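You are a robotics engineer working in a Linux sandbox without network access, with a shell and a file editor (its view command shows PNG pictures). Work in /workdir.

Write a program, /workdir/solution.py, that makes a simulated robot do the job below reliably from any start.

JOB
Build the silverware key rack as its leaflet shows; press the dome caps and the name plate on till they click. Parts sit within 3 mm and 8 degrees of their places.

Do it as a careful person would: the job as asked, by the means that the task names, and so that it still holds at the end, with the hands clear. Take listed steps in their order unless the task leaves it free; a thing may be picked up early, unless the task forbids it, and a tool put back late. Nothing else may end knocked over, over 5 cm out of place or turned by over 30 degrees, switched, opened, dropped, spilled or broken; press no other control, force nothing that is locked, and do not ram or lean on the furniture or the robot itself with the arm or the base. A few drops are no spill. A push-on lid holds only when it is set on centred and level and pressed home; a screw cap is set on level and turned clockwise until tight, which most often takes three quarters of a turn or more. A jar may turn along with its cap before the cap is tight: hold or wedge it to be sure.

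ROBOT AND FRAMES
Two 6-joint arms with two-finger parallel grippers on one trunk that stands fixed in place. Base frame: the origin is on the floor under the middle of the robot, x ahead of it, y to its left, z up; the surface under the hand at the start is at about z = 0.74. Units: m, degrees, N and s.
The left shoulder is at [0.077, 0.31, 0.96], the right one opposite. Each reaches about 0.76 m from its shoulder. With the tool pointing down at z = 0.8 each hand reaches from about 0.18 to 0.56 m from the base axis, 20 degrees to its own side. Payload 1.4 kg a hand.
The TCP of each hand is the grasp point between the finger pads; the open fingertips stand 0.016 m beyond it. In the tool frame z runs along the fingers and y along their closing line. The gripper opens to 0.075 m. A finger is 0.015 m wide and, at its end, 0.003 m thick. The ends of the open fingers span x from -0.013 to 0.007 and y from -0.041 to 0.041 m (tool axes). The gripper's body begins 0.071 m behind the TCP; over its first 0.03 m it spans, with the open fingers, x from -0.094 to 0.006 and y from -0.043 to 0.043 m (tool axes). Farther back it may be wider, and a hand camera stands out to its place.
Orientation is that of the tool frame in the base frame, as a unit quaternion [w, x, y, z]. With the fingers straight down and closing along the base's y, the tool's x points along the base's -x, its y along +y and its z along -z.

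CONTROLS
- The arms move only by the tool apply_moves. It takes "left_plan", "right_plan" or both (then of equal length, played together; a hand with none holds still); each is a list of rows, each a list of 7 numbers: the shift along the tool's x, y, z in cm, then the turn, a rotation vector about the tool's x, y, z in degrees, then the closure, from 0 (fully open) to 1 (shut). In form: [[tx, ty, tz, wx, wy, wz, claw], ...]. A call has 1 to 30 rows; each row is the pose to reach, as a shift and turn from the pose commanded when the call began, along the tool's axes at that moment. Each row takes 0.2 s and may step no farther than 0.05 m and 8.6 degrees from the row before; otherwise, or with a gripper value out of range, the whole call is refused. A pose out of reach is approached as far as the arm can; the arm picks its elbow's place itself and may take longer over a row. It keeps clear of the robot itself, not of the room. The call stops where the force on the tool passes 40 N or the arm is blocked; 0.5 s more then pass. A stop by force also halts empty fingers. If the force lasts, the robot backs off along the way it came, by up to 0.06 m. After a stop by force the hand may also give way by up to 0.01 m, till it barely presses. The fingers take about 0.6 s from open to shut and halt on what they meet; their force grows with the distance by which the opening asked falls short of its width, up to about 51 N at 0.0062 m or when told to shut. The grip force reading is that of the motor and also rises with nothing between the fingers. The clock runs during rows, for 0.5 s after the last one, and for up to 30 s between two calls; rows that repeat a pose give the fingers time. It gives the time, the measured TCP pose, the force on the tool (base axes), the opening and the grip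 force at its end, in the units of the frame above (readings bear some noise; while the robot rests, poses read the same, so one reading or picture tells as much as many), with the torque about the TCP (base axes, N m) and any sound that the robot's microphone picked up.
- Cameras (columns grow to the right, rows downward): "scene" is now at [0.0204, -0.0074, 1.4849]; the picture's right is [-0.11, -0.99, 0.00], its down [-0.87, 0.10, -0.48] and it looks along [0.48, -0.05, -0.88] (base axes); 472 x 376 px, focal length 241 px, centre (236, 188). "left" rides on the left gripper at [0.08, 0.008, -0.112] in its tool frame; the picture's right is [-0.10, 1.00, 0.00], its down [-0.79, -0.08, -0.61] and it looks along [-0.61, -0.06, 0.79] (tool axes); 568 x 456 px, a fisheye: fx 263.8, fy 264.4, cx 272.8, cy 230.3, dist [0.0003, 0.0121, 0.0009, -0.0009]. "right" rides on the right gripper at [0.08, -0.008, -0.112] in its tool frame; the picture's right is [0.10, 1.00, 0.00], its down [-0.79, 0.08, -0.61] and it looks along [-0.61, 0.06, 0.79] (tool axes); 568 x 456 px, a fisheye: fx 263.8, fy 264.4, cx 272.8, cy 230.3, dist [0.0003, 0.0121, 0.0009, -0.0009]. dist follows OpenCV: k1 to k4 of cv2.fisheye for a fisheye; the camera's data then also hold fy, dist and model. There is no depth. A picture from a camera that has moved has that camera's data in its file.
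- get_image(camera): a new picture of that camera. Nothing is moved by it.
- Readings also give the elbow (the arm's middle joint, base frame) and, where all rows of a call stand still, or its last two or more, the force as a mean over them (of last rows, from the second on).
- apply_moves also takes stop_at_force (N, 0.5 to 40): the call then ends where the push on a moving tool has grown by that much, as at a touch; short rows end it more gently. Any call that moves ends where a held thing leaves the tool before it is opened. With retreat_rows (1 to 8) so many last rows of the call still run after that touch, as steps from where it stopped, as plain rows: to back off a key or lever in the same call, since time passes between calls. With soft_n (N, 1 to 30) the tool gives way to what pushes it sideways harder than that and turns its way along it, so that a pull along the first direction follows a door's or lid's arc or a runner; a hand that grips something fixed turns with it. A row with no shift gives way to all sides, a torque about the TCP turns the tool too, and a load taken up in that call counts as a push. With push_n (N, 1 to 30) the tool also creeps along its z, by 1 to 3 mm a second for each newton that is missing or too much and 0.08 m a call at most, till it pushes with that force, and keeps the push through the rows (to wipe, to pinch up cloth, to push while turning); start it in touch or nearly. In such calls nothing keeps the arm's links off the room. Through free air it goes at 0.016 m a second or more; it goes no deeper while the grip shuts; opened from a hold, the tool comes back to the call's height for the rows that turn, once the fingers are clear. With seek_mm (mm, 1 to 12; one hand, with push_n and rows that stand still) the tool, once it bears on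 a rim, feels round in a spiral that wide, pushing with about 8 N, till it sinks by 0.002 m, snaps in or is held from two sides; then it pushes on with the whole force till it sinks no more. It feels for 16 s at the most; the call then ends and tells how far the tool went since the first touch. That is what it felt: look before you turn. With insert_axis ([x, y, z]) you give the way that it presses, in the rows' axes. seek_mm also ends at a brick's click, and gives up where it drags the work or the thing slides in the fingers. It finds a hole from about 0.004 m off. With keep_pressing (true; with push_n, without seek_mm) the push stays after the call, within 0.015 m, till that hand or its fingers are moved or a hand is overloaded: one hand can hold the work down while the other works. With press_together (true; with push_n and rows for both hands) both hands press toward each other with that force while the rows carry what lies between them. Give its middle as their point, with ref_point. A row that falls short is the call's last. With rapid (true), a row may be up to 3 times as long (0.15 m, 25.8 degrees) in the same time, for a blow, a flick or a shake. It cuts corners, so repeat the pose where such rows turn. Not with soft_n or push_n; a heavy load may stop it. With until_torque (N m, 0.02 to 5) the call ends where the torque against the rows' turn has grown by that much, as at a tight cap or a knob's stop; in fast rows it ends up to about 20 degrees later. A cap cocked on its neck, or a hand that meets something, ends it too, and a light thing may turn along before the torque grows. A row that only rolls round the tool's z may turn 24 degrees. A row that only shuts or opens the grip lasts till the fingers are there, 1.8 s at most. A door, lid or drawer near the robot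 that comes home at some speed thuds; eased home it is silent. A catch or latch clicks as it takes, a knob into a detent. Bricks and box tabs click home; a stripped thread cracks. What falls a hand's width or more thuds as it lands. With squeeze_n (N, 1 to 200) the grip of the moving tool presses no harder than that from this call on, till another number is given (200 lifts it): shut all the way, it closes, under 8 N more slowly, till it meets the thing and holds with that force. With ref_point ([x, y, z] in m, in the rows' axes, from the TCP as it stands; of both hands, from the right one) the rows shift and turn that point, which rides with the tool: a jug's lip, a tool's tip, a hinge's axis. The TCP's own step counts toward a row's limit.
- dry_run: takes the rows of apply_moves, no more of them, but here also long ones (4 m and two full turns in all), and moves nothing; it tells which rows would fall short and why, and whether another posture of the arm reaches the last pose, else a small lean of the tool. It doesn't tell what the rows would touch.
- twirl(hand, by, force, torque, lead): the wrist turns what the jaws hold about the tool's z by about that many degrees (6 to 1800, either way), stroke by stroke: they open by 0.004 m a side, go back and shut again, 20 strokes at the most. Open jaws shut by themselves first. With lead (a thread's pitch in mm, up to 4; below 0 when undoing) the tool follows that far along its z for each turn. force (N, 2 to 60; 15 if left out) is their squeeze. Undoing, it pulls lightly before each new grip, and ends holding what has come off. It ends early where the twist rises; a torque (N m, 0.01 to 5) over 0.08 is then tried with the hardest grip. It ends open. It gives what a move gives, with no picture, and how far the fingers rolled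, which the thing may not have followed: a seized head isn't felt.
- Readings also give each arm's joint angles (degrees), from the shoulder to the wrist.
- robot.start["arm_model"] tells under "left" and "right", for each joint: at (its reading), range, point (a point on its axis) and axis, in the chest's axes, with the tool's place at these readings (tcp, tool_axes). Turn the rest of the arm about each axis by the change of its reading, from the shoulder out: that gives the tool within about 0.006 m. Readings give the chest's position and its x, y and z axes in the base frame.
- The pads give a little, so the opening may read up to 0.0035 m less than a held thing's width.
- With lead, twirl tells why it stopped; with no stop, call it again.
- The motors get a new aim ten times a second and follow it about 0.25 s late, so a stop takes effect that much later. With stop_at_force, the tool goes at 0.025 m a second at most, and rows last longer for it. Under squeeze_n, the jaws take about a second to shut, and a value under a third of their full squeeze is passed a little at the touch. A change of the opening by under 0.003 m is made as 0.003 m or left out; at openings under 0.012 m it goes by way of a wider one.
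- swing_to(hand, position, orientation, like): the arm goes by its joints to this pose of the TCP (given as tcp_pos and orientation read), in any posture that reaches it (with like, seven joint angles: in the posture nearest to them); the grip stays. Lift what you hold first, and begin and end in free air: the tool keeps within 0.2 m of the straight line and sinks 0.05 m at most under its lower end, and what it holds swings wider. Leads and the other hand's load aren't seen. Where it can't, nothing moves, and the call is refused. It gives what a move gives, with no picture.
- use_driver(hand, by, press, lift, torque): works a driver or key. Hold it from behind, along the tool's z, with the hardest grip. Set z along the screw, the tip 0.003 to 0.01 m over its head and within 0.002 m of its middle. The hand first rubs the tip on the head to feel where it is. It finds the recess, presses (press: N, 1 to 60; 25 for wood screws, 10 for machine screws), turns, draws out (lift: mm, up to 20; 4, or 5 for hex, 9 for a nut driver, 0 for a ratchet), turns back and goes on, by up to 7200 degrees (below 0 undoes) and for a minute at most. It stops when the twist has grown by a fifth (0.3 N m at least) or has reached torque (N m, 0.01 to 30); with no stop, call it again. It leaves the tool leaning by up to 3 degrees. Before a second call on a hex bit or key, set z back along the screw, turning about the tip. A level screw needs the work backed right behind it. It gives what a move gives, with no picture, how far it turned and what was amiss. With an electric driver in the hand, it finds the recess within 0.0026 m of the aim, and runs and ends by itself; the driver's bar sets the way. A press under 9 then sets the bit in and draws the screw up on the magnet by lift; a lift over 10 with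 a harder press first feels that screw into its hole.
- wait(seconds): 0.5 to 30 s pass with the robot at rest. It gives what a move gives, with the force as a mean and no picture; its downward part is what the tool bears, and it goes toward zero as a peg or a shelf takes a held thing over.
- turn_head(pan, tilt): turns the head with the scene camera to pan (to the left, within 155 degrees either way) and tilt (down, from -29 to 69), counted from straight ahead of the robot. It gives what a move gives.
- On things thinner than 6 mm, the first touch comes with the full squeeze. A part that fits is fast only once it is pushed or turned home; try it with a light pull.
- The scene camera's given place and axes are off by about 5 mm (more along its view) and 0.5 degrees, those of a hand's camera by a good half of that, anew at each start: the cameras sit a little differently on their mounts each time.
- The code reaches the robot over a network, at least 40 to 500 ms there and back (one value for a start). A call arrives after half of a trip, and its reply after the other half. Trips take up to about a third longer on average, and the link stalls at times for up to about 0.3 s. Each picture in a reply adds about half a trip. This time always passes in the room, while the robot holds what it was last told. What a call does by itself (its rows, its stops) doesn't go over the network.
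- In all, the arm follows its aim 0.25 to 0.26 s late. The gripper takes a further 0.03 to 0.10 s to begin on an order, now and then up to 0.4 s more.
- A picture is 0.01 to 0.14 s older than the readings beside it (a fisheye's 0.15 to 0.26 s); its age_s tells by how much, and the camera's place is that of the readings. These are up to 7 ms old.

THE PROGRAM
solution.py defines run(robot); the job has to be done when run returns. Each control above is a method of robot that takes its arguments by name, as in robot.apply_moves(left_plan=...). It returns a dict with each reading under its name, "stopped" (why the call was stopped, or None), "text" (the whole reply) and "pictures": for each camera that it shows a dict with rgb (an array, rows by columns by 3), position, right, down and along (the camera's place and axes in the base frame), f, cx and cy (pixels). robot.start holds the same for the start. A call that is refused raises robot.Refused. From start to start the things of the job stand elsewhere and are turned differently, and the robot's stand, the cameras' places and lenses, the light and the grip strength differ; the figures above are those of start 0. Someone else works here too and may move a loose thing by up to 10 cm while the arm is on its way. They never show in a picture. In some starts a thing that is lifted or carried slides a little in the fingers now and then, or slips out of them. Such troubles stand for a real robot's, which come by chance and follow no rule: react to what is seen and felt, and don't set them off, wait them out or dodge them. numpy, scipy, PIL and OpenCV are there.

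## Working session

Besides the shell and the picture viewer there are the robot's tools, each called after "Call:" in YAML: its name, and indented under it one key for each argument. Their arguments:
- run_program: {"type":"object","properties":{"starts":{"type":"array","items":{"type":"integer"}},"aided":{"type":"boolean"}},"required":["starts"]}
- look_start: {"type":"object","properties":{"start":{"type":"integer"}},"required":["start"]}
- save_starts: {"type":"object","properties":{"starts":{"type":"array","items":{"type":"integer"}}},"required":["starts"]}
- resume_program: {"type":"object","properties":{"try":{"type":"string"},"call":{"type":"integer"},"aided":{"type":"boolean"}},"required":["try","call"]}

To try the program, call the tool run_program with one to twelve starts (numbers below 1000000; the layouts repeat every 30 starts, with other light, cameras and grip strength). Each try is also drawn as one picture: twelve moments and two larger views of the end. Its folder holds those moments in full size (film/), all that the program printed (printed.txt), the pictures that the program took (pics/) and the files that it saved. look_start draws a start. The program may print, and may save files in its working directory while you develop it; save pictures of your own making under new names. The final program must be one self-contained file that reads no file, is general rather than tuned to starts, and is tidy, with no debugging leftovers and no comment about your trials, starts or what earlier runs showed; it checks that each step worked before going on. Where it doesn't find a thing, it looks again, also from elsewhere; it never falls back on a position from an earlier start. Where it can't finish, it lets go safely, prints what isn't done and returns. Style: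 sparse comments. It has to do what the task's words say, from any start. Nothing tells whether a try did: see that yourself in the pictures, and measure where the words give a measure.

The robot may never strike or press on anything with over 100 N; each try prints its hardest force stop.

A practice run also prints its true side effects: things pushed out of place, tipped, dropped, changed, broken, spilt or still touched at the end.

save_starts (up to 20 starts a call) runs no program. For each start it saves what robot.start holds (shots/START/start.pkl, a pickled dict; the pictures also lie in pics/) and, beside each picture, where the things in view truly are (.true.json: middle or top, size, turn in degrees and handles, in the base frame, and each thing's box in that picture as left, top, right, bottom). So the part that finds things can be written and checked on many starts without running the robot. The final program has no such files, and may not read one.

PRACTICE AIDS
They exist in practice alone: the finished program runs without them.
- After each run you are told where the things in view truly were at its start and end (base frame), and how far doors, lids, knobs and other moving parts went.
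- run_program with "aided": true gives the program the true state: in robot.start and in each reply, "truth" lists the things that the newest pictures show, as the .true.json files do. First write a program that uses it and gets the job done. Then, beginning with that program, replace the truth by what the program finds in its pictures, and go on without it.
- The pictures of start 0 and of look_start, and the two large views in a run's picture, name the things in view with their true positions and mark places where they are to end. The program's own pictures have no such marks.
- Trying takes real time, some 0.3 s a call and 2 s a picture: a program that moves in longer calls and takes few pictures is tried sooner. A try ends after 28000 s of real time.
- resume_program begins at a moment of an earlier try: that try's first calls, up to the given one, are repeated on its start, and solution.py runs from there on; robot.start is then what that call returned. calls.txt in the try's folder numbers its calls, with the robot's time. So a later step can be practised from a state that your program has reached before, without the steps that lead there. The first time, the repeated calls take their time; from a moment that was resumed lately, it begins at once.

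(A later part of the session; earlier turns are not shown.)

View /tmp/a.png

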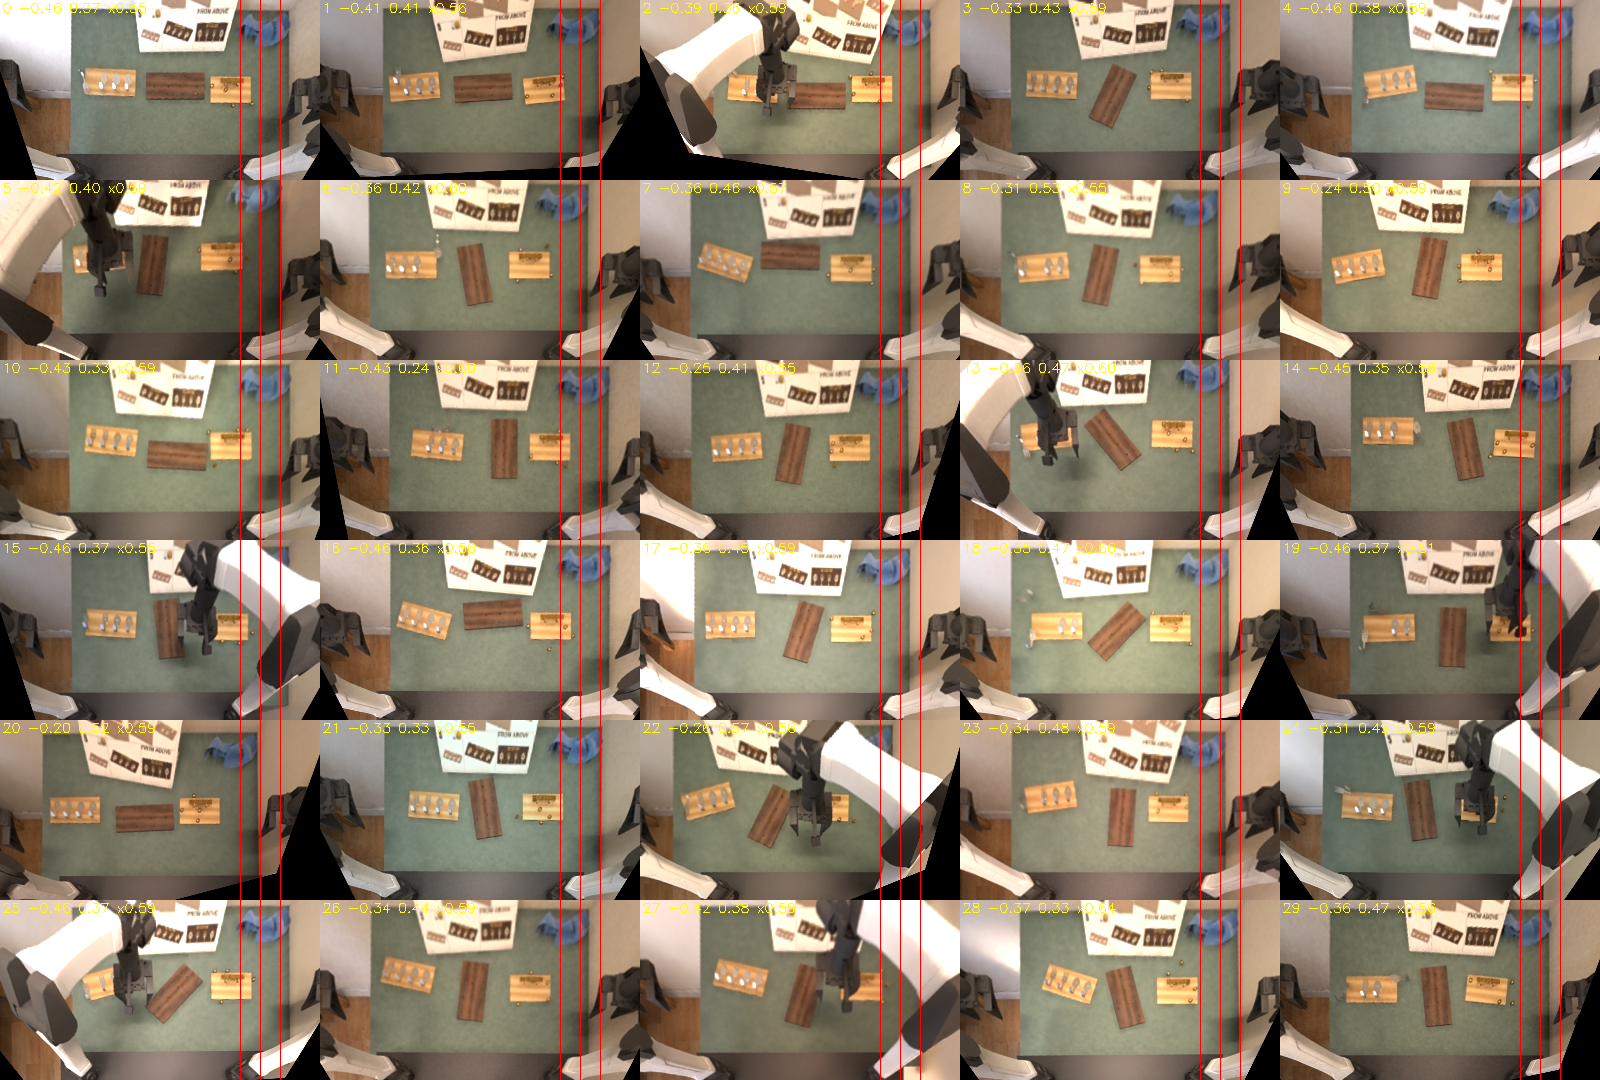

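```bash
cd /workdir; wc -l src/*; cat src/a_core.py src/b_shapes.py
```

```text
  195 src/a_core.py
  227 src/b_shapes.py
  232 src/c_arm.py
  183 src/d_world.py
  286 src/e_see.py
  181 src/f_plan.py
  346 src/g_job.py
 1650 total
"""Builds the silverware key rack: name plate, two forks, two spoons, four dome caps.

The arms' own readings are degrees off, so every hand picture is first matched to the plank and
the boards. Parts are then found by fitting their outlines, on the table and in the hand.
Lengths are in metres and angles in radians; shapes are written in millimetres.
"""
import contextlib
import functools
import itertools

import cv2
import numpy as np
from numpy.linalg import inv, norm
from scipy.spatial.transform import Rotation

MM = 1e-3
DEG = np.pi / 180
TABLE = 0.74
X, Y, Z = np.eye(3)


class Trouble(Exception):
    """A step did not work out."""


# ---------------------------------------------------------------- geometry

def pose(p=(0, 0, 0), w=(0, 0, 0)):
    T = np.eye(4)
    T[:3, :3] = cv2.Rodrigues(np.array(w, float))[0]
    T[:3, 3] = p
    return T


def turn(axis, angle):
    return pose(w=axis * angle)


def apply(T, points):
    return np.asarray(points) @ T[:3, :3].T + T[:3, 3]


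def rotvec(R):
    return Rotation.from_matrix(R[:3, :3]).as_rotvec()


def gap(A, B):
    """Shift and turn, in world axes, that take pose B to pose A."""
    return np.r_[A[:3, 3] - B[:3, 3], rotvec(A[:3, :3] @ B[:3, :3].T)]


def nudge(T, d):
    """Pose T shifted by d[:3] and turned about its own origin by d[3:], in world axes."""
    out = pose(w=d[3:] if len(d) > 3 else (0, 0, 0)) @ T
    out[:3, 3] = T[:3, 3] + d[:3]
    return out


def unit(v):
    return v / (norm(v, axis=-1, keepdims=True) + 1e-12)


def wrap(angle):
    return (angle + np.pi) % (2 * np.pi) - np.pi


def heading(v):
    return np.arctan2(v[1], v[0])


def tilt(T):
    return np.arccos(np.clip(T[2, 2], -1, 1))


def grid(*axes):
    return np.stack(np.meshgrid(*axes, indexing='ij'), -1)


def blur(image, sigma):
    return cv2.GaussianBlur(image, (0, 0), sigma)


# ---------------------------------------------------------------- pictures

def edge_field(rgb, faint):
    """Cosine and sine of twice the direction in which the colour changes, fading where it is faint."""
    log = np.log(rgb + 40)
    gx, gy = [cv2.Sobel(log, -1, *order, scale=1 / 8) for order in ((1, 0), (0, 1))]
    xx, xy, yy = (gx * gx).sum(-1), (gx * gy).sum(-1), (gy * gy).sum(-1)
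    return np.dstack([xx - yy, 2 * xy]) / (xx + yy + faint ** 2)[..., None]


class View:
    """A picture with its lens and the camera's pose T."""

    def __init__(self, picture):
        rgb = picture['rgb'].astype(np.float32)
        self.f = np.array([picture['f'], picture.get('fy', picture['f'])])
        self.centre = np.array([picture['cx'], picture['cy']]) - 0.5
        self.dist = picture.get('dist')
        self.T = pose(picture['position'])
        axes = np.array([picture['right'], picture['down'], picture['along']]).T
        self.T[:3, :3] = Rotation.from_matrix(axes).as_matrix()
        self.rgb = blur(rgb, 0.6)
        log = np.log(blur(rgb, 0.8) + 4)
        self.light = log[..., 0].copy()
        self.red = log[..., 0] - log[..., 1]
        self.yellow = log[..., 1] - log[..., 2]
        lit = rgb.mean(-1) > 40
        green = lit & (self.red < np.percentile(self.red[lit], 20))
        yellow, red = self.yellow - np.median(self.yellow[green]), self.red - np.median(self.red[green])
        self.metal = np.where(self.rgb.min(-1) > 215, 0.8, np.minimum(yellow, 1))
        self.brass = np.clip(yellow - 0.75 * red, 0, 0.45)
        self.free = np.zeros(rgb.shape[:2], np.float32)
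        self.free[3:-3, 3:-3] = 1
        if self.dist is not None:
            rows, cols = np.indices(self.free.shape)
            self.free[np.hypot(cols - self.centre[0], rows - self.centre[1]) > 285] = 0

    def grain(self):
        return edge_field(self.rgb, 0.02)

    def spots(self):
        return blur(self.yellow, 1.5) - blur(self.yellow, 8)

    @property
    def eye(self):
        return self.T[:3, 3]

    def project(self, points):
        P = (np.asarray(points) - self.eye) @ self.T[:3, :3]
        if self.dist is None:
            return P[..., :2] / P[..., 2:] * self.f + self.centre
        r = np.hypot(P[..., 0], P[..., 1]) + 1e-12
        angle = np.arctan2(r, P[..., 2])
        bent = np.minimum(angle, 1.5) ** 2
        angle = angle * np.polyval([*self.dist[::-1], 1], bent)
        return P[..., :2] * (angle / r)[..., None] * self.f + self.centre

    def sample(self, image, uv, mode=cv2.INTER_LINEAR):
        at = uv.reshape(-1, uv.shape[-2], 2).astype(np.float32)
        return cv2.remap(image, at, None, mode).reshape(uv.shape[:-1] + image.shape[2:])

    def sees(self, points):
        return self.sample(self.free, self.project(points)) > 0.9

    def hide(self, points, margin=3):
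        """Marks the convex body around these points as blocking the view."""
        hull = cv2.convexHull(np.round(self.project(points)).astype(np.int32))
        cv2.fillConvexPoly(self.free, hull, 0)
        cv2.polylines(self.free, [hull], True, 0, 2 * margin)

    def lines(self, points, tangents):
        """Pixels of edge points, their normals, and pixels along the normal per metre moved."""
        uv = self.project(points)
        slope = (self.project(points[:, None] + 1e-5 * np.eye(3)) - uv[:, None]) / 1e-5
        along = unit(np.einsum('nk,nkc->nc', tangents, slope))
        normal = np.c_[-along[:, 1], along[:, 0]]
        return uv, normal, np.einsum('nkc,nc->nk', slope, normal)

    def profile(self, image, uv, normal, steps):
        return self.sample(image, uv[:, None] + steps[..., None] * normal[:, None], cv2.INTER_CUBIC)

    def step_edges(self, image, uv, normal, reach, least, width=3):
        """Offsets along the normals to where the image falls by at least so much."""
        steps = np.arange(-reach - 3, reach + 3.01, 0.5)
        a = self.profile(image, uv, normal, steps)
        free = self.profile(self.free, uv, normal, steps) > 0.5
        fall = (a[:, :-12] - a[:, 12:] + a[:, 3:-9] - a[:, 9:-3] + a[:, 5:-7] - a[:, 7:-5]) / 2.5
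        fall *= free[:, :-12] & free[:, 12:]
        steps = steps[6:-6]
        best = (fall * np.exp(-0.5 * (steps / reach) ** 2)).argmax(1)
        offset = steps[best]
        near = np.arange(-width, width + 0.01, 0.25)
        colour = self.profile(self.rgb, uv, normal, offset[:, None] + near)
        level = np.einsum('nsc,nc->ns', colour, colour[:, :4].mean(1) - colour[:, -4:].mean(1))
        weight = np.maximum(-np.diff(level), 0) ** 2 + 1e-9
        return offset + weight @ (near[1:] - 0.125) / weight.sum(1), fall[np.arange(len(uv)), best] > least

    def any_edges(self, uv, normal, reach):
        """Offsets along the normals to the likeliest change of colour, and how clear it is (0 to 1)."""
        steps = np.arange(-reach - 1, reach + 1.01, 0.25)
        colour = self.profile(self.rgb, uv, normal, steps)
        change = norm(colour[:, 4:] - colour[:, :-4], axis=-1) / (colour[:, 2:-2].mean(-1) + 40)
        steps = steps[2:-2]
        peak = (change[:, 1:-1] >= change[:, 2:]) & (change[:, 1:-1] > change[:, :-2])
        rating = peak * np.sqrt(change[:, 1:-1]) * np.exp(-(steps[1:-1] / reach) ** 2)
        best = rating.argmax(1) + 1
        a, b, c = [change[np.arange(len(uv)), best + k] for k in (-1, 0, 1)]
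        offset = steps[best] + 0.25 * np.clip(0.5 * (a - c) / np.minimum(a - 2 * b + c, -1e-9), -1, 1)
        ends = self.profile(self.rgb, uv + offset[:, None] * normal, normal[:, ::-1] * [1, -1], np.array([-0.5, 0.5]))
        askew = norm(ends[:, 1] - ends[:, 0], axis=-1) / (ends.mean((1, 2)) + 40)
        return offset, peak.any(1) * np.maximum(b ** 2 - 3 * askew ** 2, 0) / (b ** 2 + 0.05 ** 2)


# ---------------------------------------------------------------- shapes

STUDS = [np.array([x, -6, 0]) * MM for x in (-105, -35, 35, 105)]
STUD_HEIGHT = 8 * MM
GUIDE_Y = -44 * MM
PLATE_SEAT = np.array([0, 46, 0]) * MM
PINS = np.array([[*s[:2], 3 * MM, STUD_HEIGHT] for s in STUDS]
                + [[x * MM, PLATE_SEAT[1], 1.95 * MM, 6 * MM] for x in (-48, 48)]
                + [[s[0] + x * MM, GUIDE_Y, 1.75 * MM, 6 * MM] for s in STUDS for x in (-6.2, 6.2)])
SLABS = {'plank': (0.145, 0.065, 0.01), 'hook board': (0.125, 0.065, 0.008), 'trim board': (0.1, 0.065, 0.008)}
CORNERS = np.array([[1, -1], [1, 1], [-1, 1], [-1, -1]])

FINGER_BACK = np.array([[-9.9, -0.1, 9.2], [-17.6, -0.1, 0.2], [-31.9, 1, -14.8], [-44.7, 1.8, -28.8]]) * MM
FINGER_FRONT = np.array([[6.7, 3.3, 10.2], [6.9, 4.4, 3.2], [6.8, 5.9, -4.8], [6.9, 7, -11.8],
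                         [7.2, 9.6, -18.8], [7.1, 15.6, -32.8], [7.1, 20.6, -44.8]]) * MM
FINGER_END = np.array([[x, y, z] for x, z in ((5, 11.2), (2, 15), (-1.5, 16), (-6, 14.5)) for y in (0, 2.7)]) * MM
FINGER_ROOT = np.array([[7, 0, -20], [7, 0, -60], [7, 26, -60], [-72, 0, -60], [-72, 26, -60]]) * MM
PAD = np.array([-1.5, 0, 8]) * MM
EYE = np.array([80, 0, -111]) * MM


def finger(points, side, opening):
    return (points + Y * opening / 2) * [1, side, 1]


def hand_points(opening):
    """Points of a hand that could touch the table."""
    ring = np.arange(0, 181, 30) * DEG
    tip = PAD + 8 * MM * np.c_[np.cos(ring), 0 * ring, np.sin(ring)]
    one = np.vstack([tip, tip + 3 * MM * Y, FINGER_BACK[1:], FINGER_FRONT[2::2], FINGER_ROOT[3:]])
    body = grid([-0.094, 0.006], [-0.043, 0.043], [-0.071, -0.13]).reshape(-1, 3)
    camera = EYE + grid(*[[-0.018, 0.018]] * 3).reshape(-1, 3)
    return np.vstack([finger(one, 1, opening), finger(one, -1, opening), body, camera])


def hand_clearance(T, points, opening, width):
    """Least distance from points to a hand at T whose fingers close from an opening to a width."""
    local = apply(inv(T), points) / MM
    x, y, z = local.T
    y = np.abs(y)
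    back = np.interp(z, [-71, -29, -15, 0, 9], [-85, -45, -32, -17.6, -10])
    outer = opening / MM / 2 + np.interp(z, [-71, -45, -33, -19, -12, 10], [28, 20.6, 15.6, 9.6, 7, 3.3])
    tip = np.where(z > 8, np.hypot(x + 1.5, z - 8) - 8, -99)
    fingers = np.max([x - 7, 0.7 * (back - x), y - outer, width / MM / 2 - y, tip], axis=0)
    body = np.max([x - 6, -94 - x, y - 43, z + 71], axis=0)
    return np.min([fingers, body, norm(local - EYE / MM, axis=1) - 28]) * MM


def slab_edges(name, eye, step=4 * MM):
    """Clearest edges of a slab (points, tangents): a light board's top, the dark plank's outline."""
    a, b, height = SLABS[name]
    corners = np.c_[CORNERS * [a, b], np.zeros(4)]
    out = []
    for p, q in zip(corners, np.roll(corners, -1, 0)):
        along = unit(q - p)
        t = np.arange(step, norm(q - p) - step / 2, step)
        drop = height if name == 'plank' and (eye - p) @ np.cross(along, Z) > 0 else 0
        out.append((p + t[:, None] * along - drop * Z, np.tile(along, (len(t), 1))))
    return join(out)


def pin_edges(pins, eye):
    """Flanks of upright pins, given as rows of x, y, radius and height."""
    angle = np.arctan2(eye[1] - pins[:, 1], eye[0] - pins[:, 0])[:, None] + np.array([-90, -90, 90, 90]) * DEG
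    radial = np.stack([np.cos(angle), np.sin(angle), 0 * angle], -1)
    points = radial * pins[:, 2, None, None] + pins[:, None, :3] * [1, 1, 0]
    points[..., 2] = np.outer(pins[:, 3], [0.2, 0.55, 0.2, 0.55])
    return points.reshape(-1, 3), np.cross(Z, radial).reshape(-1, 3)


def finger_outline(opening):
    """Points, tangents and weights of the finger edges that show against the background."""
    out = []
    for side in (1, -1):
        for line, count in ((FINGER_BACK, 4), (FINGER_FRONT[::-1], 2)):
            line = finger(line, side, opening)
            out += [(a + (k + 0.5) / count * (b - a), unit(b - a) * side, 1)
                    for a, b in zip(line, line[1:]) for k in range(count)]
        out.append((finger(FINGER_END[:2].mean(0), side, opening), Y, 3))
    return [np.array(part) for part in zip(*out)]


def arc(a, b, start, stop, count, x=0, y=0):
    """Points and tangents, in the plane, of an ellipse's arc between two angles in degrees."""
    t = (start + (np.arange(count) + 0.5) / count * (stop - start)) * DEG
    return np.c_[x + a * np.cos(t), y + b * np.sin(t), 0 * t], unit(np.c_[-a * np.sin(t), b * np.cos(t), 0 * t])


def stroke(p, q, count):
    p, q = np.array([*p, 0]), np.array([*q, 0])
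    return p + (np.arange(count)[:, None] + 0.5) / count * (q - p), np.tile(unit(q - p), (count, 1))


def join(pieces, scale=1):
    points, tangents = [np.vstack(part) for part in zip(*pieces)]
    return points * scale, tangents


class Hook:
    """Origin under the hole, y toward the tip of the head; the handle curls up and back over."""
    THICK = 2.3 * MM
    GRIP = np.array([0, -57, 33]) * MM
    LIFT = 0
    PITCHES = np.array([18, 10, 26, 0, 34])
    PEG = STUD_HEIGHT
    PIVOT = np.array([0, -5, 1]) * MM

    def __init__(self, name):
        self.name = name
        if name == 'spoon':
            flat = [arc(18.3, 27.1, -75, 255, 40, y=-0.75)]
        else:
            flat = [arc(13, 16.2, 180, 248, 6, y=-6.7), arc(13, 16.2, 292, 360, 6, y=-6.7),
                    stroke((13, -6), (13, 9), 4), stroke((-13, 9), (-13, -6), 4)]
            for x in (-10.86, -3.62, 3.62, 10.86):
                flat += [stroke((x + 2.25, 10), (x + 1.5, 31), 5), stroke((x - 1.5, 31), (x - 2.25, 10), 5),
                         stroke((x + 1, 33.4), (x - 1, 33.4), 1)]
            flat += [stroke((x + 1, 8.7), (x - 1, 8.7), 1) for x in (-7.24, 0, 7.24)]
        flat += [arc(3.65, 3.65, 360, 0, 12), stroke((3.6, -48), (3.6, -29), 6), stroke((-3.6, -29), (-3.6, -48), 6)]
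        flat, tangents = join(flat)
        bend = np.r_[np.linspace(0.1, 1, 12), np.ones(6)] * 134 * DEG
        along = np.c_[0 * bend, -np.cos(bend), np.sin(bend)]
        inward = np.c_[0 * bend, np.sin(bend), np.cos(bend)]
        straight = np.r_[np.zeros(12), np.linspace(1 / 6, 1, 6)] * 13.5
        curl = [0, -47, 18.65] - 17.5 * inward + straight[:, None] * along
        half = np.outer(np.interp(np.arange(18), [0, 5, 9, 13, 15, 17], [3.6, 5.2, 6.2, 6.8, 6.6, 4.8]), X)
        end = curl[-1] + np.outer([-3, -1, 1, 3], X)
        self.rim = np.vstack([flat + [0, 0, 1.15], curl + half, curl - half, end]) * MM
        self.tangents = np.vstack([tangents, -along, along, [X] * 4])
        self.faces = np.vstack([[Z] * len(flat), inward, inward, [inward[-1]] * 4])
        self.walls = np.cross(self.tangents, self.faces)
        self.body = np.vstack([self.rim + side * self.faces * self.THICK / 2 for side in (1, -1)])

    def edges(self, eye):
        """Outline of the face that is turned to the eye, and of walls that are turned to it."""
        sight = unit(eye - self.rim)
        half = np.sign((sight * self.faces).sum(1))[:, None] * self.faces * self.THICK / 2
        wall = (sight * self.walls).sum(1) > 0.75
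        return np.vstack([self.rim + half, (self.rim - half)[wall]]), np.vstack([self.tangents, self.tangents[wall]])

    def sections(self, points):
        return np.where(points[:, 2] > 9 * MM, 1 + (points[:, 2] > 27 * MM), 0)

    def holds(self):
        """Where to pinch it: point, closing line, width and opening. The first is the one for fitting it."""
        return [(self.GRIP, X, 13 * MM, 32 * MM), (np.array([0, -64.5, 18.6]) * MM, Y, 3 * MM, 22 * MM)]

    def rests(self):
        """Ways to lie: flat, tipped over a board's edge, on either side, or on its face."""
        return [[np.eye(4)] + [turn(axis, angle * DEG) for axis in (X, Y) for angle in (-18, 18)],
                [turn(Y, side * 90 * DEG) for side in (1, -1)] + [turn(X, 150 * DEG)]]


class Plate:
    """Origin in the middle of the underside, the lettering upright along y."""
    name = 'plate'
    THICK = 4 * MM
    PIVOT = THICK * Z
    LIFT = 6 * MM
    PITCHES = np.array([0, 6, -6, 12, -12])
    PEG = 6 * MM
    LETTERS = [[(-36.4, -6), (-36.4, -1.5)], [(-36.4, 2), (-36.4, 6)], [(-32, 2), (-28.6, 5.3)],
               [(-31.6, -0.9), (-28.2, -5.7)], [(-19.9, -4), (-19.9, 4)],
               *[[(-18, y), (-12, y)] for y in (-5.2, 0, 5.2)],
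               [(-3.9, 5.3), (-1.9, 1.4)], [(3.5, 5.3), (1.5, 1.4)], [(-0.2, -6), (-0.2, -1.5)],
               [(19, 4.5), (16, 5.4), (13.2, 4.6), (12.3, 2.2), (14, 0.6), (18, -0.4), (19.8, -2.4),
                (19, -4.6), (16, -5.4), (12.8, -4.6)]]

    def __init__(self):
        corners = CORNERS * [56, 11]
        sides = zip(corners, np.roll(corners, -1, 0), (7, 24, 7, 24))
        self.rim, self.tangents = join([stroke(*side) for side in sides], MM)
        self.body = np.vstack([self.rim, self.rim + self.PIVOT])
        ink, along = join([stroke(p, q, int(norm(np.subtract(p, q)) / 2.5) + 1)
                           for line in self.LETTERS for p, q in zip(line, line[1:])])
        self.marks = join([(ink + side * np.cross(along, Z) + 4 * Z, along) for side in (1.2, -1.2)]
                          + [(p + 4 * Z, t) for p, t in (arc(2.4, 2.4, 360, 0, 6, x=x) for x in (-48, 48))], MM)

    def edges(self, eye):
        far = ((eye - self.rim) * np.cross(self.tangents, Z)).sum(1) < 0
        return join([(self.rim + np.outer(far, self.PIVOT), self.tangents), self.marks])

    def sections(self, points):
        rim = (np.abs(points[:, :2]) > [55 * MM, 10 * MM]).any(1)
        return np.where(rim, 0, 1 + (points[:, 0] > -8 * MM))

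    def holds(self):
        return [(2 * MM * Z, Y, 22 * MM, 40 * MM)]


class Cap:
    """Origin at the mouth of the bore, z toward the dome."""
    name = 'cap'
    RADIUS, SKIRT, DOME, BORE = 9 * MM, 10 * MM, 4 * MM, 3.2 * MM
    PIVOT = 7 * MM * Z
    LIFT = 4 * MM
    PITCHES = np.array([0, 6, -6, 12, -12])
    PEG = STUD_HEIGHT - Hook.THICK

    def __init__(self):
        rings = [(self.RADIUS, 0), (self.RADIUS, self.SKIRT), (6 * MM, 13 * MM), (MM, 14 * MM)]
        self.body = np.vstack([arc(r, r, 0, 360, 16)[0] + Z * z for r, z in rings])

    def edges(self, eye):
        """The silhouette and, where it shows, the mouth of the bore."""
        sight = unit(eye - self.PIVOT)
        across = unit(np.cross(sight, Z + 1e-6 * X))
        t = np.r_[np.arange(5, 180, 12), np.arange(187, 360, 12)] * DEG
        normal = np.outer(np.cos(t), across) + np.outer(np.sin(t), np.cross(sight, across))
        axes = np.array([self.RADIUS, self.RADIUS, self.DOME])
        dome = unit(normal * axes) * axes + self.SKIRT * Z
        points = np.where(normal[:, 2:] > 0, dome, unit(normal * [1, 1, 0]) * self.RADIUS)
        flanks = [(side * across * self.RADIUS + np.outer([0.25, 0.5, 0.75], Z) * self.SKIRT,
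                   np.tile(np.cross(sight, side * across), (3, 1))) for side in (1, -1)]
        bore = [arc(self.BORE, self.BORE, 360, 0, 12)] * bool(sight[2] < -0.25)
        return join([(points, np.cross(sight, normal))] + flanks + bore)

    def sections(self, points):
        return np.where(norm(points, axis=1) < 4 * MM, 3, np.arange(len(points)) // 5 % 3)

    def holds(self):
        return [(self.PIVOT, turn(Z, angle * DEG)[:3, 0], 18 * MM, 32 * MM) for angle in range(0, 180, 12)]


FORK, SPOON, PLATE, CAP = Hook('fork'), Hook('spoon'), Plate(), Cap()
```

```bash
cd /workdir; cat src/c_arm.py src/d_world.py
```

```text
# ---------------------------------------------------------------- arms

class Chain:
    """Kinematics of one arm."""
    JOINTS = [0, 1, 3, 4, 5, 6]

    def __init__(self, model, chest):
        self.zero = np.radians(model['at'])[self.JOINTS]
        self.limits = np.radians(model['range'])[self.JOINTS]
        self.limits[2] = 24 * DEG, 158 * DEG
        self.points = np.array(model['point'])[self.JOINTS] + chest
        self.axes = unit(np.array(model['axis'])[self.JOINTS])
        self.tool = pose(np.add(model['tcp'], chest))
        self.tool[:3, :3] = Rotation.from_matrix(np.array(model['tool_axes']).T).as_matrix()

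    def forward(self, q):
        """Tool pose and Jacobian."""
        R, t, axes, points = np.eye(3), np.zeros(3), [], []
        for axis, point, angle in zip(self.axes, self.points, q - self.zero):
            axes.append(R @ axis)
            points.append(R @ point + t)
            R = R @ cv2.Rodrigues(axis * angle)[0]
            t = points[-1] - R @ point
        T = pose(t)
        T[:3, :3] = R
        T = T @ self.tool
        return T, np.hstack([np.cross(axes, T[:3, 3] - np.array(points)), axes]).T

    def inverse(self, T, q=None):
        """Joint angles for a pose, or None where the arm is too short. Limits are not checked."""
        if q is None:
            swing = heading(T[:3, 3] - self.points[0])
            q = np.array([-swing, 0.4, 1.6, 1.1, np.pi / 2, wrap(heading(-T[:3, 0]) - swing)])
        weight = np.array([1, 1, 1, 0.2, 0.2, 0.2])
        for _ in range(25):
            now, J = self.forward(q)
            error, J = gap(T, now) * weight, J * weight[:, None]
            if norm(error) < 1e-5:
                return wrap(q)
            step = np.linalg.solve(J.T @ J + 1e-6 * np.eye(6), J.T @ error)
            q = q + step * min(1, 0.5 / np.abs(step).max())
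        return None


def tool_pose(position, camera, lean=(0, 0, 0)):
    """Fingers down with the camera toward this heading, then leant by a rotation vector."""
    return pose(position, lean) @ turn(Z, camera) @ turn(X, np.pi)


class Arm:
    """One arm, moved in world poses. `bias` is how far its joints misread, `slack` what remains."""
    FRICTION = np.array([0.45, 1.6, -0.9, 0.8, 0.7, 0.7]) * DEG
    SHAKE = (0.7, 1.4, 1.4, -1.24, -1.24, 1.08, 1.08, -0.92, -0.92, 0.76, 0.76, -0.6, -0.6, 0, 0)

    def __init__(self, robot, side, errors):
        self.robot, self.side = robot, side
        self.bias, self.slack = errors[:6], errors[6:]
        self.sign = 1 if side == 'left' else -1
        self.chain = Chain(robot.start['arm_model'][side], np.array(robot.start['chest position']))
        self.trim = np.zeros(6)
        self.closure = 0
        self.mount = None
        self.shadows = []
        self.held = None
        self.note(robot.start)
        self.aim = self.q.copy()
        self.seen_at = self.q.copy()

    def note(self, reply):
        self.reply = reply
        self.read = pose(reply[self.side + '_tcp_pos'])
        self.read[:3, :3] = Rotation.from_quat(np.roll(reply[self.side + '_orientation'], -1)).as_matrix()
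        angles = np.radians(reply[self.side + '_joint angles'])[Chain.JOINTS]
        exact = self.chain.inverse(self.read, angles)
        self.q = angles if exact is None else exact
        self.opening = reply[self.side + '_grip_width']
        return reply

    def at(self, q):
        return nudge(self.chain.forward(q + self.bias)[0], self.slack)

    @property
    def tool(self):
        return self.at(self.q)

    def solve(self, T, margin=2 * DEG):
        """Joint readings at which the tool is at T, or None out of reach."""
        q = self.chain.inverse(nudge(T, -self.slack))
        if q is None:
            return None
        q = q - self.bias
        low, high = self.chain.limits.T
        return q if np.all((q > low + margin) & (q < high - margin)) else None

    def joints(self, T):
        q = self.solve(T, 0)
        if q is None:
            raise Trouble('a place is out of reach')
        return q

    def play(self, path, **options):
        """Commands joint waypoints, one a row, with more rows where a step is too long."""
        aims = [self.aim]
        for q in path:
            step = gap(self.chain.forward(q)[0], self.chain.forward(aims[-1])[0])
            count = int(max(norm(step[:3]) / 0.047, norm(step[3:]) / (8.1 * DEG))) + 1
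            aims += list(np.linspace(aims[-1], q, count + 1)[1:])
        for first in range(1, len(aims), 30):
            chunk = aims[first:first + 30]
            start = inv(self.chain.forward(self.aim)[0])
            steps = [start @ self.chain.forward(q)[0] for q in chunk]
            rows = [[*(d[:3, 3] * 100), *(rotvec(d) / DEG), self.closure] for d in steps]
            reply = self.note(self.robot.apply_moves(**{self.side + '_plan': rows}, **options))
            self.aim = chunk[-1].copy()
            cut = reply['stopped'] or 'out of reach' in reply['text'] and 'a pose was out of reach'
            if cut or 'push_n' in options:
                self.sync()
            if cut and 'push_n' not in options:
                raise Trouble(cut)
        return reply

    def ramp(self, start, end, step):
        """Joint waypoints along which the tool goes straight."""
        A, B = self.chain.forward(start)[0], self.chain.forward(end)[0]
        count = int(max(norm(gap(A, B)[:3]) / step, norm(end - start) / (180 * DEG * step))) + 1
        path = []
        for t in np.arange(1, count + 1) / count:
            q = start + t * (end - start)
            T = self.chain.forward(q)[0]
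            T[:3, 3] = A[:3, 3] + t * (B[:3, 3] - A[:3, 3])
            straight = self.chain.inverse(T, q)
            path.append(q if straight is None or not 22 * DEG < straight[2] < 160 * DEG else straight)
        return path

    def sync(self):
        """Makes the command known again after the robot has changed it by itself."""
        T = self.read
        self.aim = self.q.copy()
        self.note(self.robot.swing_to(
            hand=self.side, position=list(T[:3, 3]), like=list(self.reply[self.side + '_joint angles']),
            orientation=list(np.roll(Rotation.from_matrix(T[:3, :3]).as_quat(), 1))))

    def go(self, *poses, step=0.04, **options):
        """Goes straight through these poses, each joint's command leading by its friction."""
        path = [self.q]
        for T in poses:
            path += self.ramp(path[-1], self.joints(T), step)
        lead = 0.8 * np.abs(self.FRICTION) * np.clip(np.diff(path, axis=0) / (0.2 * DEG), -1, 1)
        aims = list(path[1:] + lead + self.trim)
        return self.play(aims + aims[-1:] * 2, **options)

    def raised(self, T, height):
        """T lifted, and leant and drawn back as far as the reach demands."""
        back = unit((self.chain.points[0] - T[:3, 3]) * [1, 1, 0])
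        for k in range(25):
            out = nudge(T, np.r_[Z * height + back * k * 6 * MM, np.cross(Z, back) * k * DEG * (tilt(T) > 155 * DEG)])
            if self.solve(out) is not None:
                return out
        raise Trouble('no way up from a place')

    def travel(self, T):
        """Goes to T over the top of everything on the table."""
        safe = TABLE + (0.135 if self.held and isinstance(self.held.shape, Hook) else 0.09)
        ends = [self.raised(end, safe - end[2, 3]) for end in (self.tool, T) if end[2, 3] < safe - 5 * MM]
        self.go(*ends, T)

    def gaze(self, target, swing=0, distance=0.2):
        """A pose from which the camera has a point in view, clear of the fingers."""
        out = heading(target - self.chain.points[0])
        for lean in np.arange(0, 56, 4) * DEG:
            T = tool_pose((0, 0, 0), out + np.pi + swing, lean * np.array([np.sin(out), -np.cos(out), 0]))
            ray = apply(T, [-0.276, 0, 0.961])
            T[:3, 3] = target - apply(T, EYE) - distance * ray
            T[:3, 3] += ray * max(0, TABLE + 0.09 - T[2, 3]) / ray[2]
            if self.solve(T, 5 * DEG) is not None:
                return T
        raise Trouble('a place cannot be looked at')

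    def park(self):
        self.travel(tool_pose((0.26, 0.05 + self.sign * 0.4, 1.0), np.pi, -Y * 10 * DEG))

    def shake(self, T):
        """Goes to T with a dying shake, which leaves each joint in the middle of its friction."""
        aim = self.joints(T) + self.trim
        shake = [aim + a * self.FRICTION for a in self.SHAKE]
        self.play(self.ramp(self.aim, shake[0], 0.015)[:-1] + shake)

    def settle(self, T, within=1.0 * MM, tries=4):
        """Goes to T exactly, in free air."""
        for _ in range(tries):
            self.shake(T)
            self.trim[:] = np.clip(self.trim + 0.5 * (self.joints(T) - self.q), -0.7 * DEG, 0.7 * DEG)
            if norm(gap(T, self.tool) * [1, 1, 0.5, 0.05, 0.05, 0.05]) < within:
                break

    def grip(self, opening, **options):
        self.closure = float(np.clip(1 - opening / 0.075, 0, 1))
        return self.play([self.aim] * 3, **options)

    def picture(self):
        view = View(self.robot.get_image(camera=self.side)['pictures'][self.side])
        if self.mount is None:
            self.mount = inv(self.read) @ view.T
        if len(self.shadows) < 3 and self.opening > 0.074:
            self.calibrate(view)
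        view.T = self.tool @ self.mount
        for side in (1, -1):
            for body in ((FINGER_END, FINGER_BACK[:3], FINGER_FRONT[:4]),
                         (FINGER_BACK[2:], FINGER_FRONT[3:], FINGER_ROOT)):
                view.hide(apply(self.tool, finger(np.vstack(body), side, self.opening)), 2)
        view.free[305:] = 0
        return view

    def calibrate(self, view):
        """Finds where the camera truly sits from the outline of the open fingers."""
        self.shadows.append(-np.log(view.rgb.mean(-1) + 8))
        dark = np.min(self.shadows, axis=0)
        points, tangents, weights = finger_outline(self.opening)
        view.T = self.mount
        normal = view.lines(points, tangents)[1]
        shifts = grid(*[np.arange(-n, n + 1) * 1.5 * MM for n in (6, 5, 8)]).reshape(-1, 3)
        uv = view.project(points - shifts[:, None])
        contrast = view.sample(dark, uv - 2 * normal) - view.sample(dark, uv + 2 * normal)
        view.T = nudge(view.T, shifts[(np.clip(contrast, -0.4, 0.4) @ weights).argmax()])
        for scale in (2, 1, 0.5, 0.5):
            uv, normal, slope = view.lines(points, tangents)
            offset, ok = view.step_edges(dark, uv, normal, 3, 0.15)
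            weighted = slope.T * weights * ok / (1 + (offset / scale) ** 2)
            view.T = nudge(view.T, -np.linalg.solve(weighted @ slope + 1e4 * np.eye(3), weighted @ offset))
        self.mount = view.T


# ---------------------------------------------------------------- where the plank, boards and hands are

def find_slabs(view):
    """Finds the plank and the two boards in a picture from the head: (x, y, yaw) by name."""
    cell = 2.5 * MM
    spots = grid(np.arange(0.12, 0.82, cell), np.arange(-0.66, 0.72, cell), [TABLE + 0.01])[:, :, 0]
    uv = view.project(spots)
    free = view.sample(view.free, uv) > 0.9
    red = view.sample(view.red, uv)
    light = np.log(view.sample(view.rgb, uv).mean(-1) + 4)
    middle = free & (np.abs(spots[..., 0] - 0.45) < 0.2) & (np.abs(spots[..., 1]) < 0.4)
    green = middle & (red < np.percentile(red[middle], 50))
    red -= np.median(red[green])
    light -= np.median(light[green])
    wood = np.clip((red - 0.2) / 0.12, -1, 1) * free
    dark = np.clip((0.12 - light) / 0.15, -1, 1)
    found = {}
    for name in SLABS:
        half = np.array(SLABS[name][:2])
        shade = dark if name == 'plank' else -dark
        inner = np.where(free, np.minimum(wood, shade), 0).astype(np.float32)
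        outer = np.maximum(wood, -0.5).astype(np.float32)
        offsets = grid(*[np.arange(-70, 71) * cell] * 2)
        best = (-np.inf,)
        for yaw in np.arange(0, np.pi, 3 * DEG):
            out = (np.abs(offsets @ turn(Z, yaw)[:2, :2]) - half).max(-1)
            body = np.where(out < -0.015, 0.25, out < 0).astype(np.float32)
            rim = ((out > 2 * MM) & (out < 12 * MM)).astype(np.float32)
            score = cv2.filter2D(inner, -1, body / body.sum()) - cv2.filter2D(outer, -1, rim / rim.sum())
            at = np.unravel_index(score.argmax(), score.shape)
            best = max(best, (score[at], *spots[at][:2], yaw))
        if best[0] > 0.55:
            found[name] = np.array(best[1:])
            taken = (np.abs((spots[..., :2] - best[1:3]) @ turn(Z, best[3])[:2, :2]) - half).max(-1) < 3 * MM
            wood[taken] = -1
    return found


class World:
    """Kalman filter over the errors of both arms and the places of the three slabs."""
    SLOT = {'left': slice(0, 12), 'right': slice(12, 24),
            'plank': slice(24, 27), 'hook board': slice(27, 30), 'trim board': slice(30, 33)}
    BIAS = np.array([0.8, 0.8, 1.2, 2.5, 2.5, 3.5]) * DEG
    SLACK = np.array([2.5 * MM] * 3 + [0.6 * DEG] * 3)

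    def __init__(self, robot):
        self.x = np.zeros(33)
        self.P = np.diag(np.r_[self.BIAS, self.SLACK, self.BIAS, self.SLACK, np.ones(9)] ** 2)
        self.known = set()
        self.pins = np.zeros(len(PINS), bool)
        self.plate_on = False
        self.arms = [Arm(robot, side, self.x[self.SLOT[side]]) for side in ('left', 'right')]

    def slab(self, name):
        """Pose of the middle of a slab's top."""
        x, y, yaw = self.x[self.SLOT[name]]
        return pose((x, y, TABLE + SLABS[name][2]), Z * yaw)

    def put(self, name, place, shift, angle):
        slot = self.SLOT[name]
        self.x[slot] = place
        self.P[slot] = self.P[:, slot] = 0
        self.loosen(name, shift, angle)
        self.known.add(name)

    def loosen(self, name, shift, angle):
        slot = self.SLOT[name]
        self.P[slot, slot] += np.diag([shift, shift, angle]) ** 2

    def support(self, points, margin=-2 * MM):
        """Height of the table or slab under these points."""
        height = np.full(points.shape[:-1], TABLE)
        for name in self.known:
            on = (np.abs(apply(inv(self.slab(name)), points)[..., :2]) - margin < SLABS[name][:2]).all(-1)
            height[on] = TABLE + SLABS[name][2]
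        return height

    def age(self, arm):
        """An arm's slack is forgotten as it moves."""
        slack = slice(self.SLOT[arm.side].start + 6, self.SLOT[arm.side].stop)
        keep = 0.96 * np.exp(-norm(arm.q - arm.seen_at) / (25 * DEG))
        arm.seen_at = arm.q.copy()
        self.x[slack] *= keep
        self.P[slack] *= keep
        self.P[:, slack] *= keep
        self.P[slack, slack] += np.diag(self.SLACK ** 2) * (1 - keep ** 2)
        for name in self.known:
            self.loosen(name, 0.2 * MM, 0.1 * DEG)

    def sight(self, arm, view, name, points, tangents):
        """Pixels and normals of those edge points of a slab that show, and how the state moves them."""
        T = self.slab(name)
        points, tangents = apply(T, points), tangents @ T[:3, :3].T
        distance = norm(points - view.eye, axis=1)
        shown = view.sees(points) & (distance < 0.4) & (view.eye[2] - points[:, 2] > 0.4 * distance)
        if shown.sum() < 5:
            return None
        points = points[shown]
        uv, normal, slope = view.lines(points, tangents[shown])
        tool, jacobian = arm.chain.forward(arm.q + arm.bias)
        H = np.zeros((len(points), len(self.x)))
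        hand = -np.c_[slope, np.cross(points - tool[:3, 3], slope)]
        H[:, self.SLOT[arm.side]] = np.c_[hand @ jacobian, hand]
        H[:, self.SLOT[name]] = np.c_[slope[:, :2], np.cross(points - T[:3, 3], slope)[:, 2]]
        return uv, normal, H

    def match(self, arm, view):
        """Registers a hand picture. A slab that isn't where it was is sought nearby, else forgotten."""
        self.age(arm)
        x, P, doubted = self.x.copy(), self.P, set()
        while True:
            found = self.register(arm, view)
            poor = [name for name, (hit, sought) in found.items() if hit < 0.55 * sought - 6]
            if not poor:
                return found
            self.x[:], self.P = x, P
            for name in poor:
                self.loosen(name, 10 * MM, 4 * DEG)
                if name in doubted:
                    self.known.discard(name)
                doubted.add(name)

    def slide(self, arm, view):
        """Shifts the state along the plank till its pins line up: the long edges don't tell that."""
        plank, pins = self.slab('plank'), PINS[self.pins][:, [0, 1, 3]] * [1, 1, 0.6]
        shifts = np.arange(-16, 16.1, 0.5) * MM
        uv = view.project(apply(plank, pins + shifts[:, None, None] * X))
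        score = (view.sample(view.spots, uv) * view.sample(view.free, uv)).sum(1)
        best = (score * np.exp(-(shifts / 0.03) ** 2)).argmax()
        if score[best] > 0.5 and abs(shifts[best]) > 0.6 * MM:
            tool, jacobian = arm.chain.forward(arm.q + arm.bias)
            hand = -np.r_[plank[:3, 0], np.cross(apply(plank, pins.mean(0)) - tool[:3, 3], plank[:3, 0])]
            row = np.zeros(len(self.x))
            row[self.SLOT[arm.side]], row[self.SLOT['plank']] = np.r_[hand @ jacobian, hand], plank[:3, 0]
            self.x += self.P @ row * shifts[best] / (row @ self.P @ row + (0.3 * MM) ** 2)

    def register(self, arm, view):
        """Fits the state to the slabs' edges in a picture. Returns the points found and sought on each."""
        prior, P, information = self.x.copy(), self.P, inv(self.P)
        wood = np.clip(view.red - np.percentile(view.red[view.free > 0], 15), 0.08, 0.36)
        light = 0.3 * np.log(np.maximum(view.rgb @ np.float32([1, -0.25, -0.25]), 0) + 20) + 0.3 * wood
        found, spread = {}, 40
        for level in (40, 30, 20, 12, 8, 5, 4, 3, 3, 3):
            if level > 1.5 * spread + 5:
                continue
            view.T = arm.tool @ arm.mount
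            if level == 4 and 'plank' in found and self.pins.any():
                self.slide(arm, view)
                view.T = arm.tool @ arm.mount
            rows, spread = [], 0
            for name in self.known:
                eye = apply(inv(self.slab(name)), view.eye)
                points, tangents = slab_edges(name, eye)
                if seen := self.sight(arm, view, name, points, tangents):
                    uv, normal, H = seen
                    doubt = 3 * np.sqrt(((H @ P) * H).sum(1).max())
                    spread = max(spread, doubt)
                    image = wood if name == 'plank' else light
                    offset, ok = view.step_edges(image, uv, normal, min(level, int(doubt) + 4), 0.09)
                    rows.append((H, offset, ok))
                    found[name] = (ok & (np.abs(offset) < 1.5)).sum(), len(ok)
                if name == 'plank' and level <= 4 and self.pins.any():
                    if seen := self.sight(arm, view, name, *pin_edges(PINS[self.pins], eye)):
                        offset, ok = view.step_edges(view.yellow, *seen[:2], 2, 0.12, 1.75)
                        rows.append((seen[2], offset, 2 * ok))
                if name == 'plank' and level <= 4 and self.plate_on:
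                    points, tangents = PLATE.edges(eye - PLATE_SEAT)
                    if seen := self.sight(arm, view, name, points + PLATE_SEAT, tangents):
                        rows.append((seen[2], *view.any_edges(*seen[:2], 2)))
            if not rows:
                break
            H, offset, ok = [np.concatenate(part) for part in zip(*rows)]
            scale, step = max(level / 3, 1), np.zeros(len(self.x))
            for _ in range(4):
                weight = ok / (1 + ((offset - H @ step) / scale) ** 2) ** 2 / (2 * scale) ** 2
                total = information + H.T @ (H * weight[:, None])
                step = np.linalg.solve(total, H.T @ (weight * offset) + information @ (prior - self.x))
            self.x += step
            self.P = inv(total)
        view.T = arm.tool @ arm.mount
        return found
```

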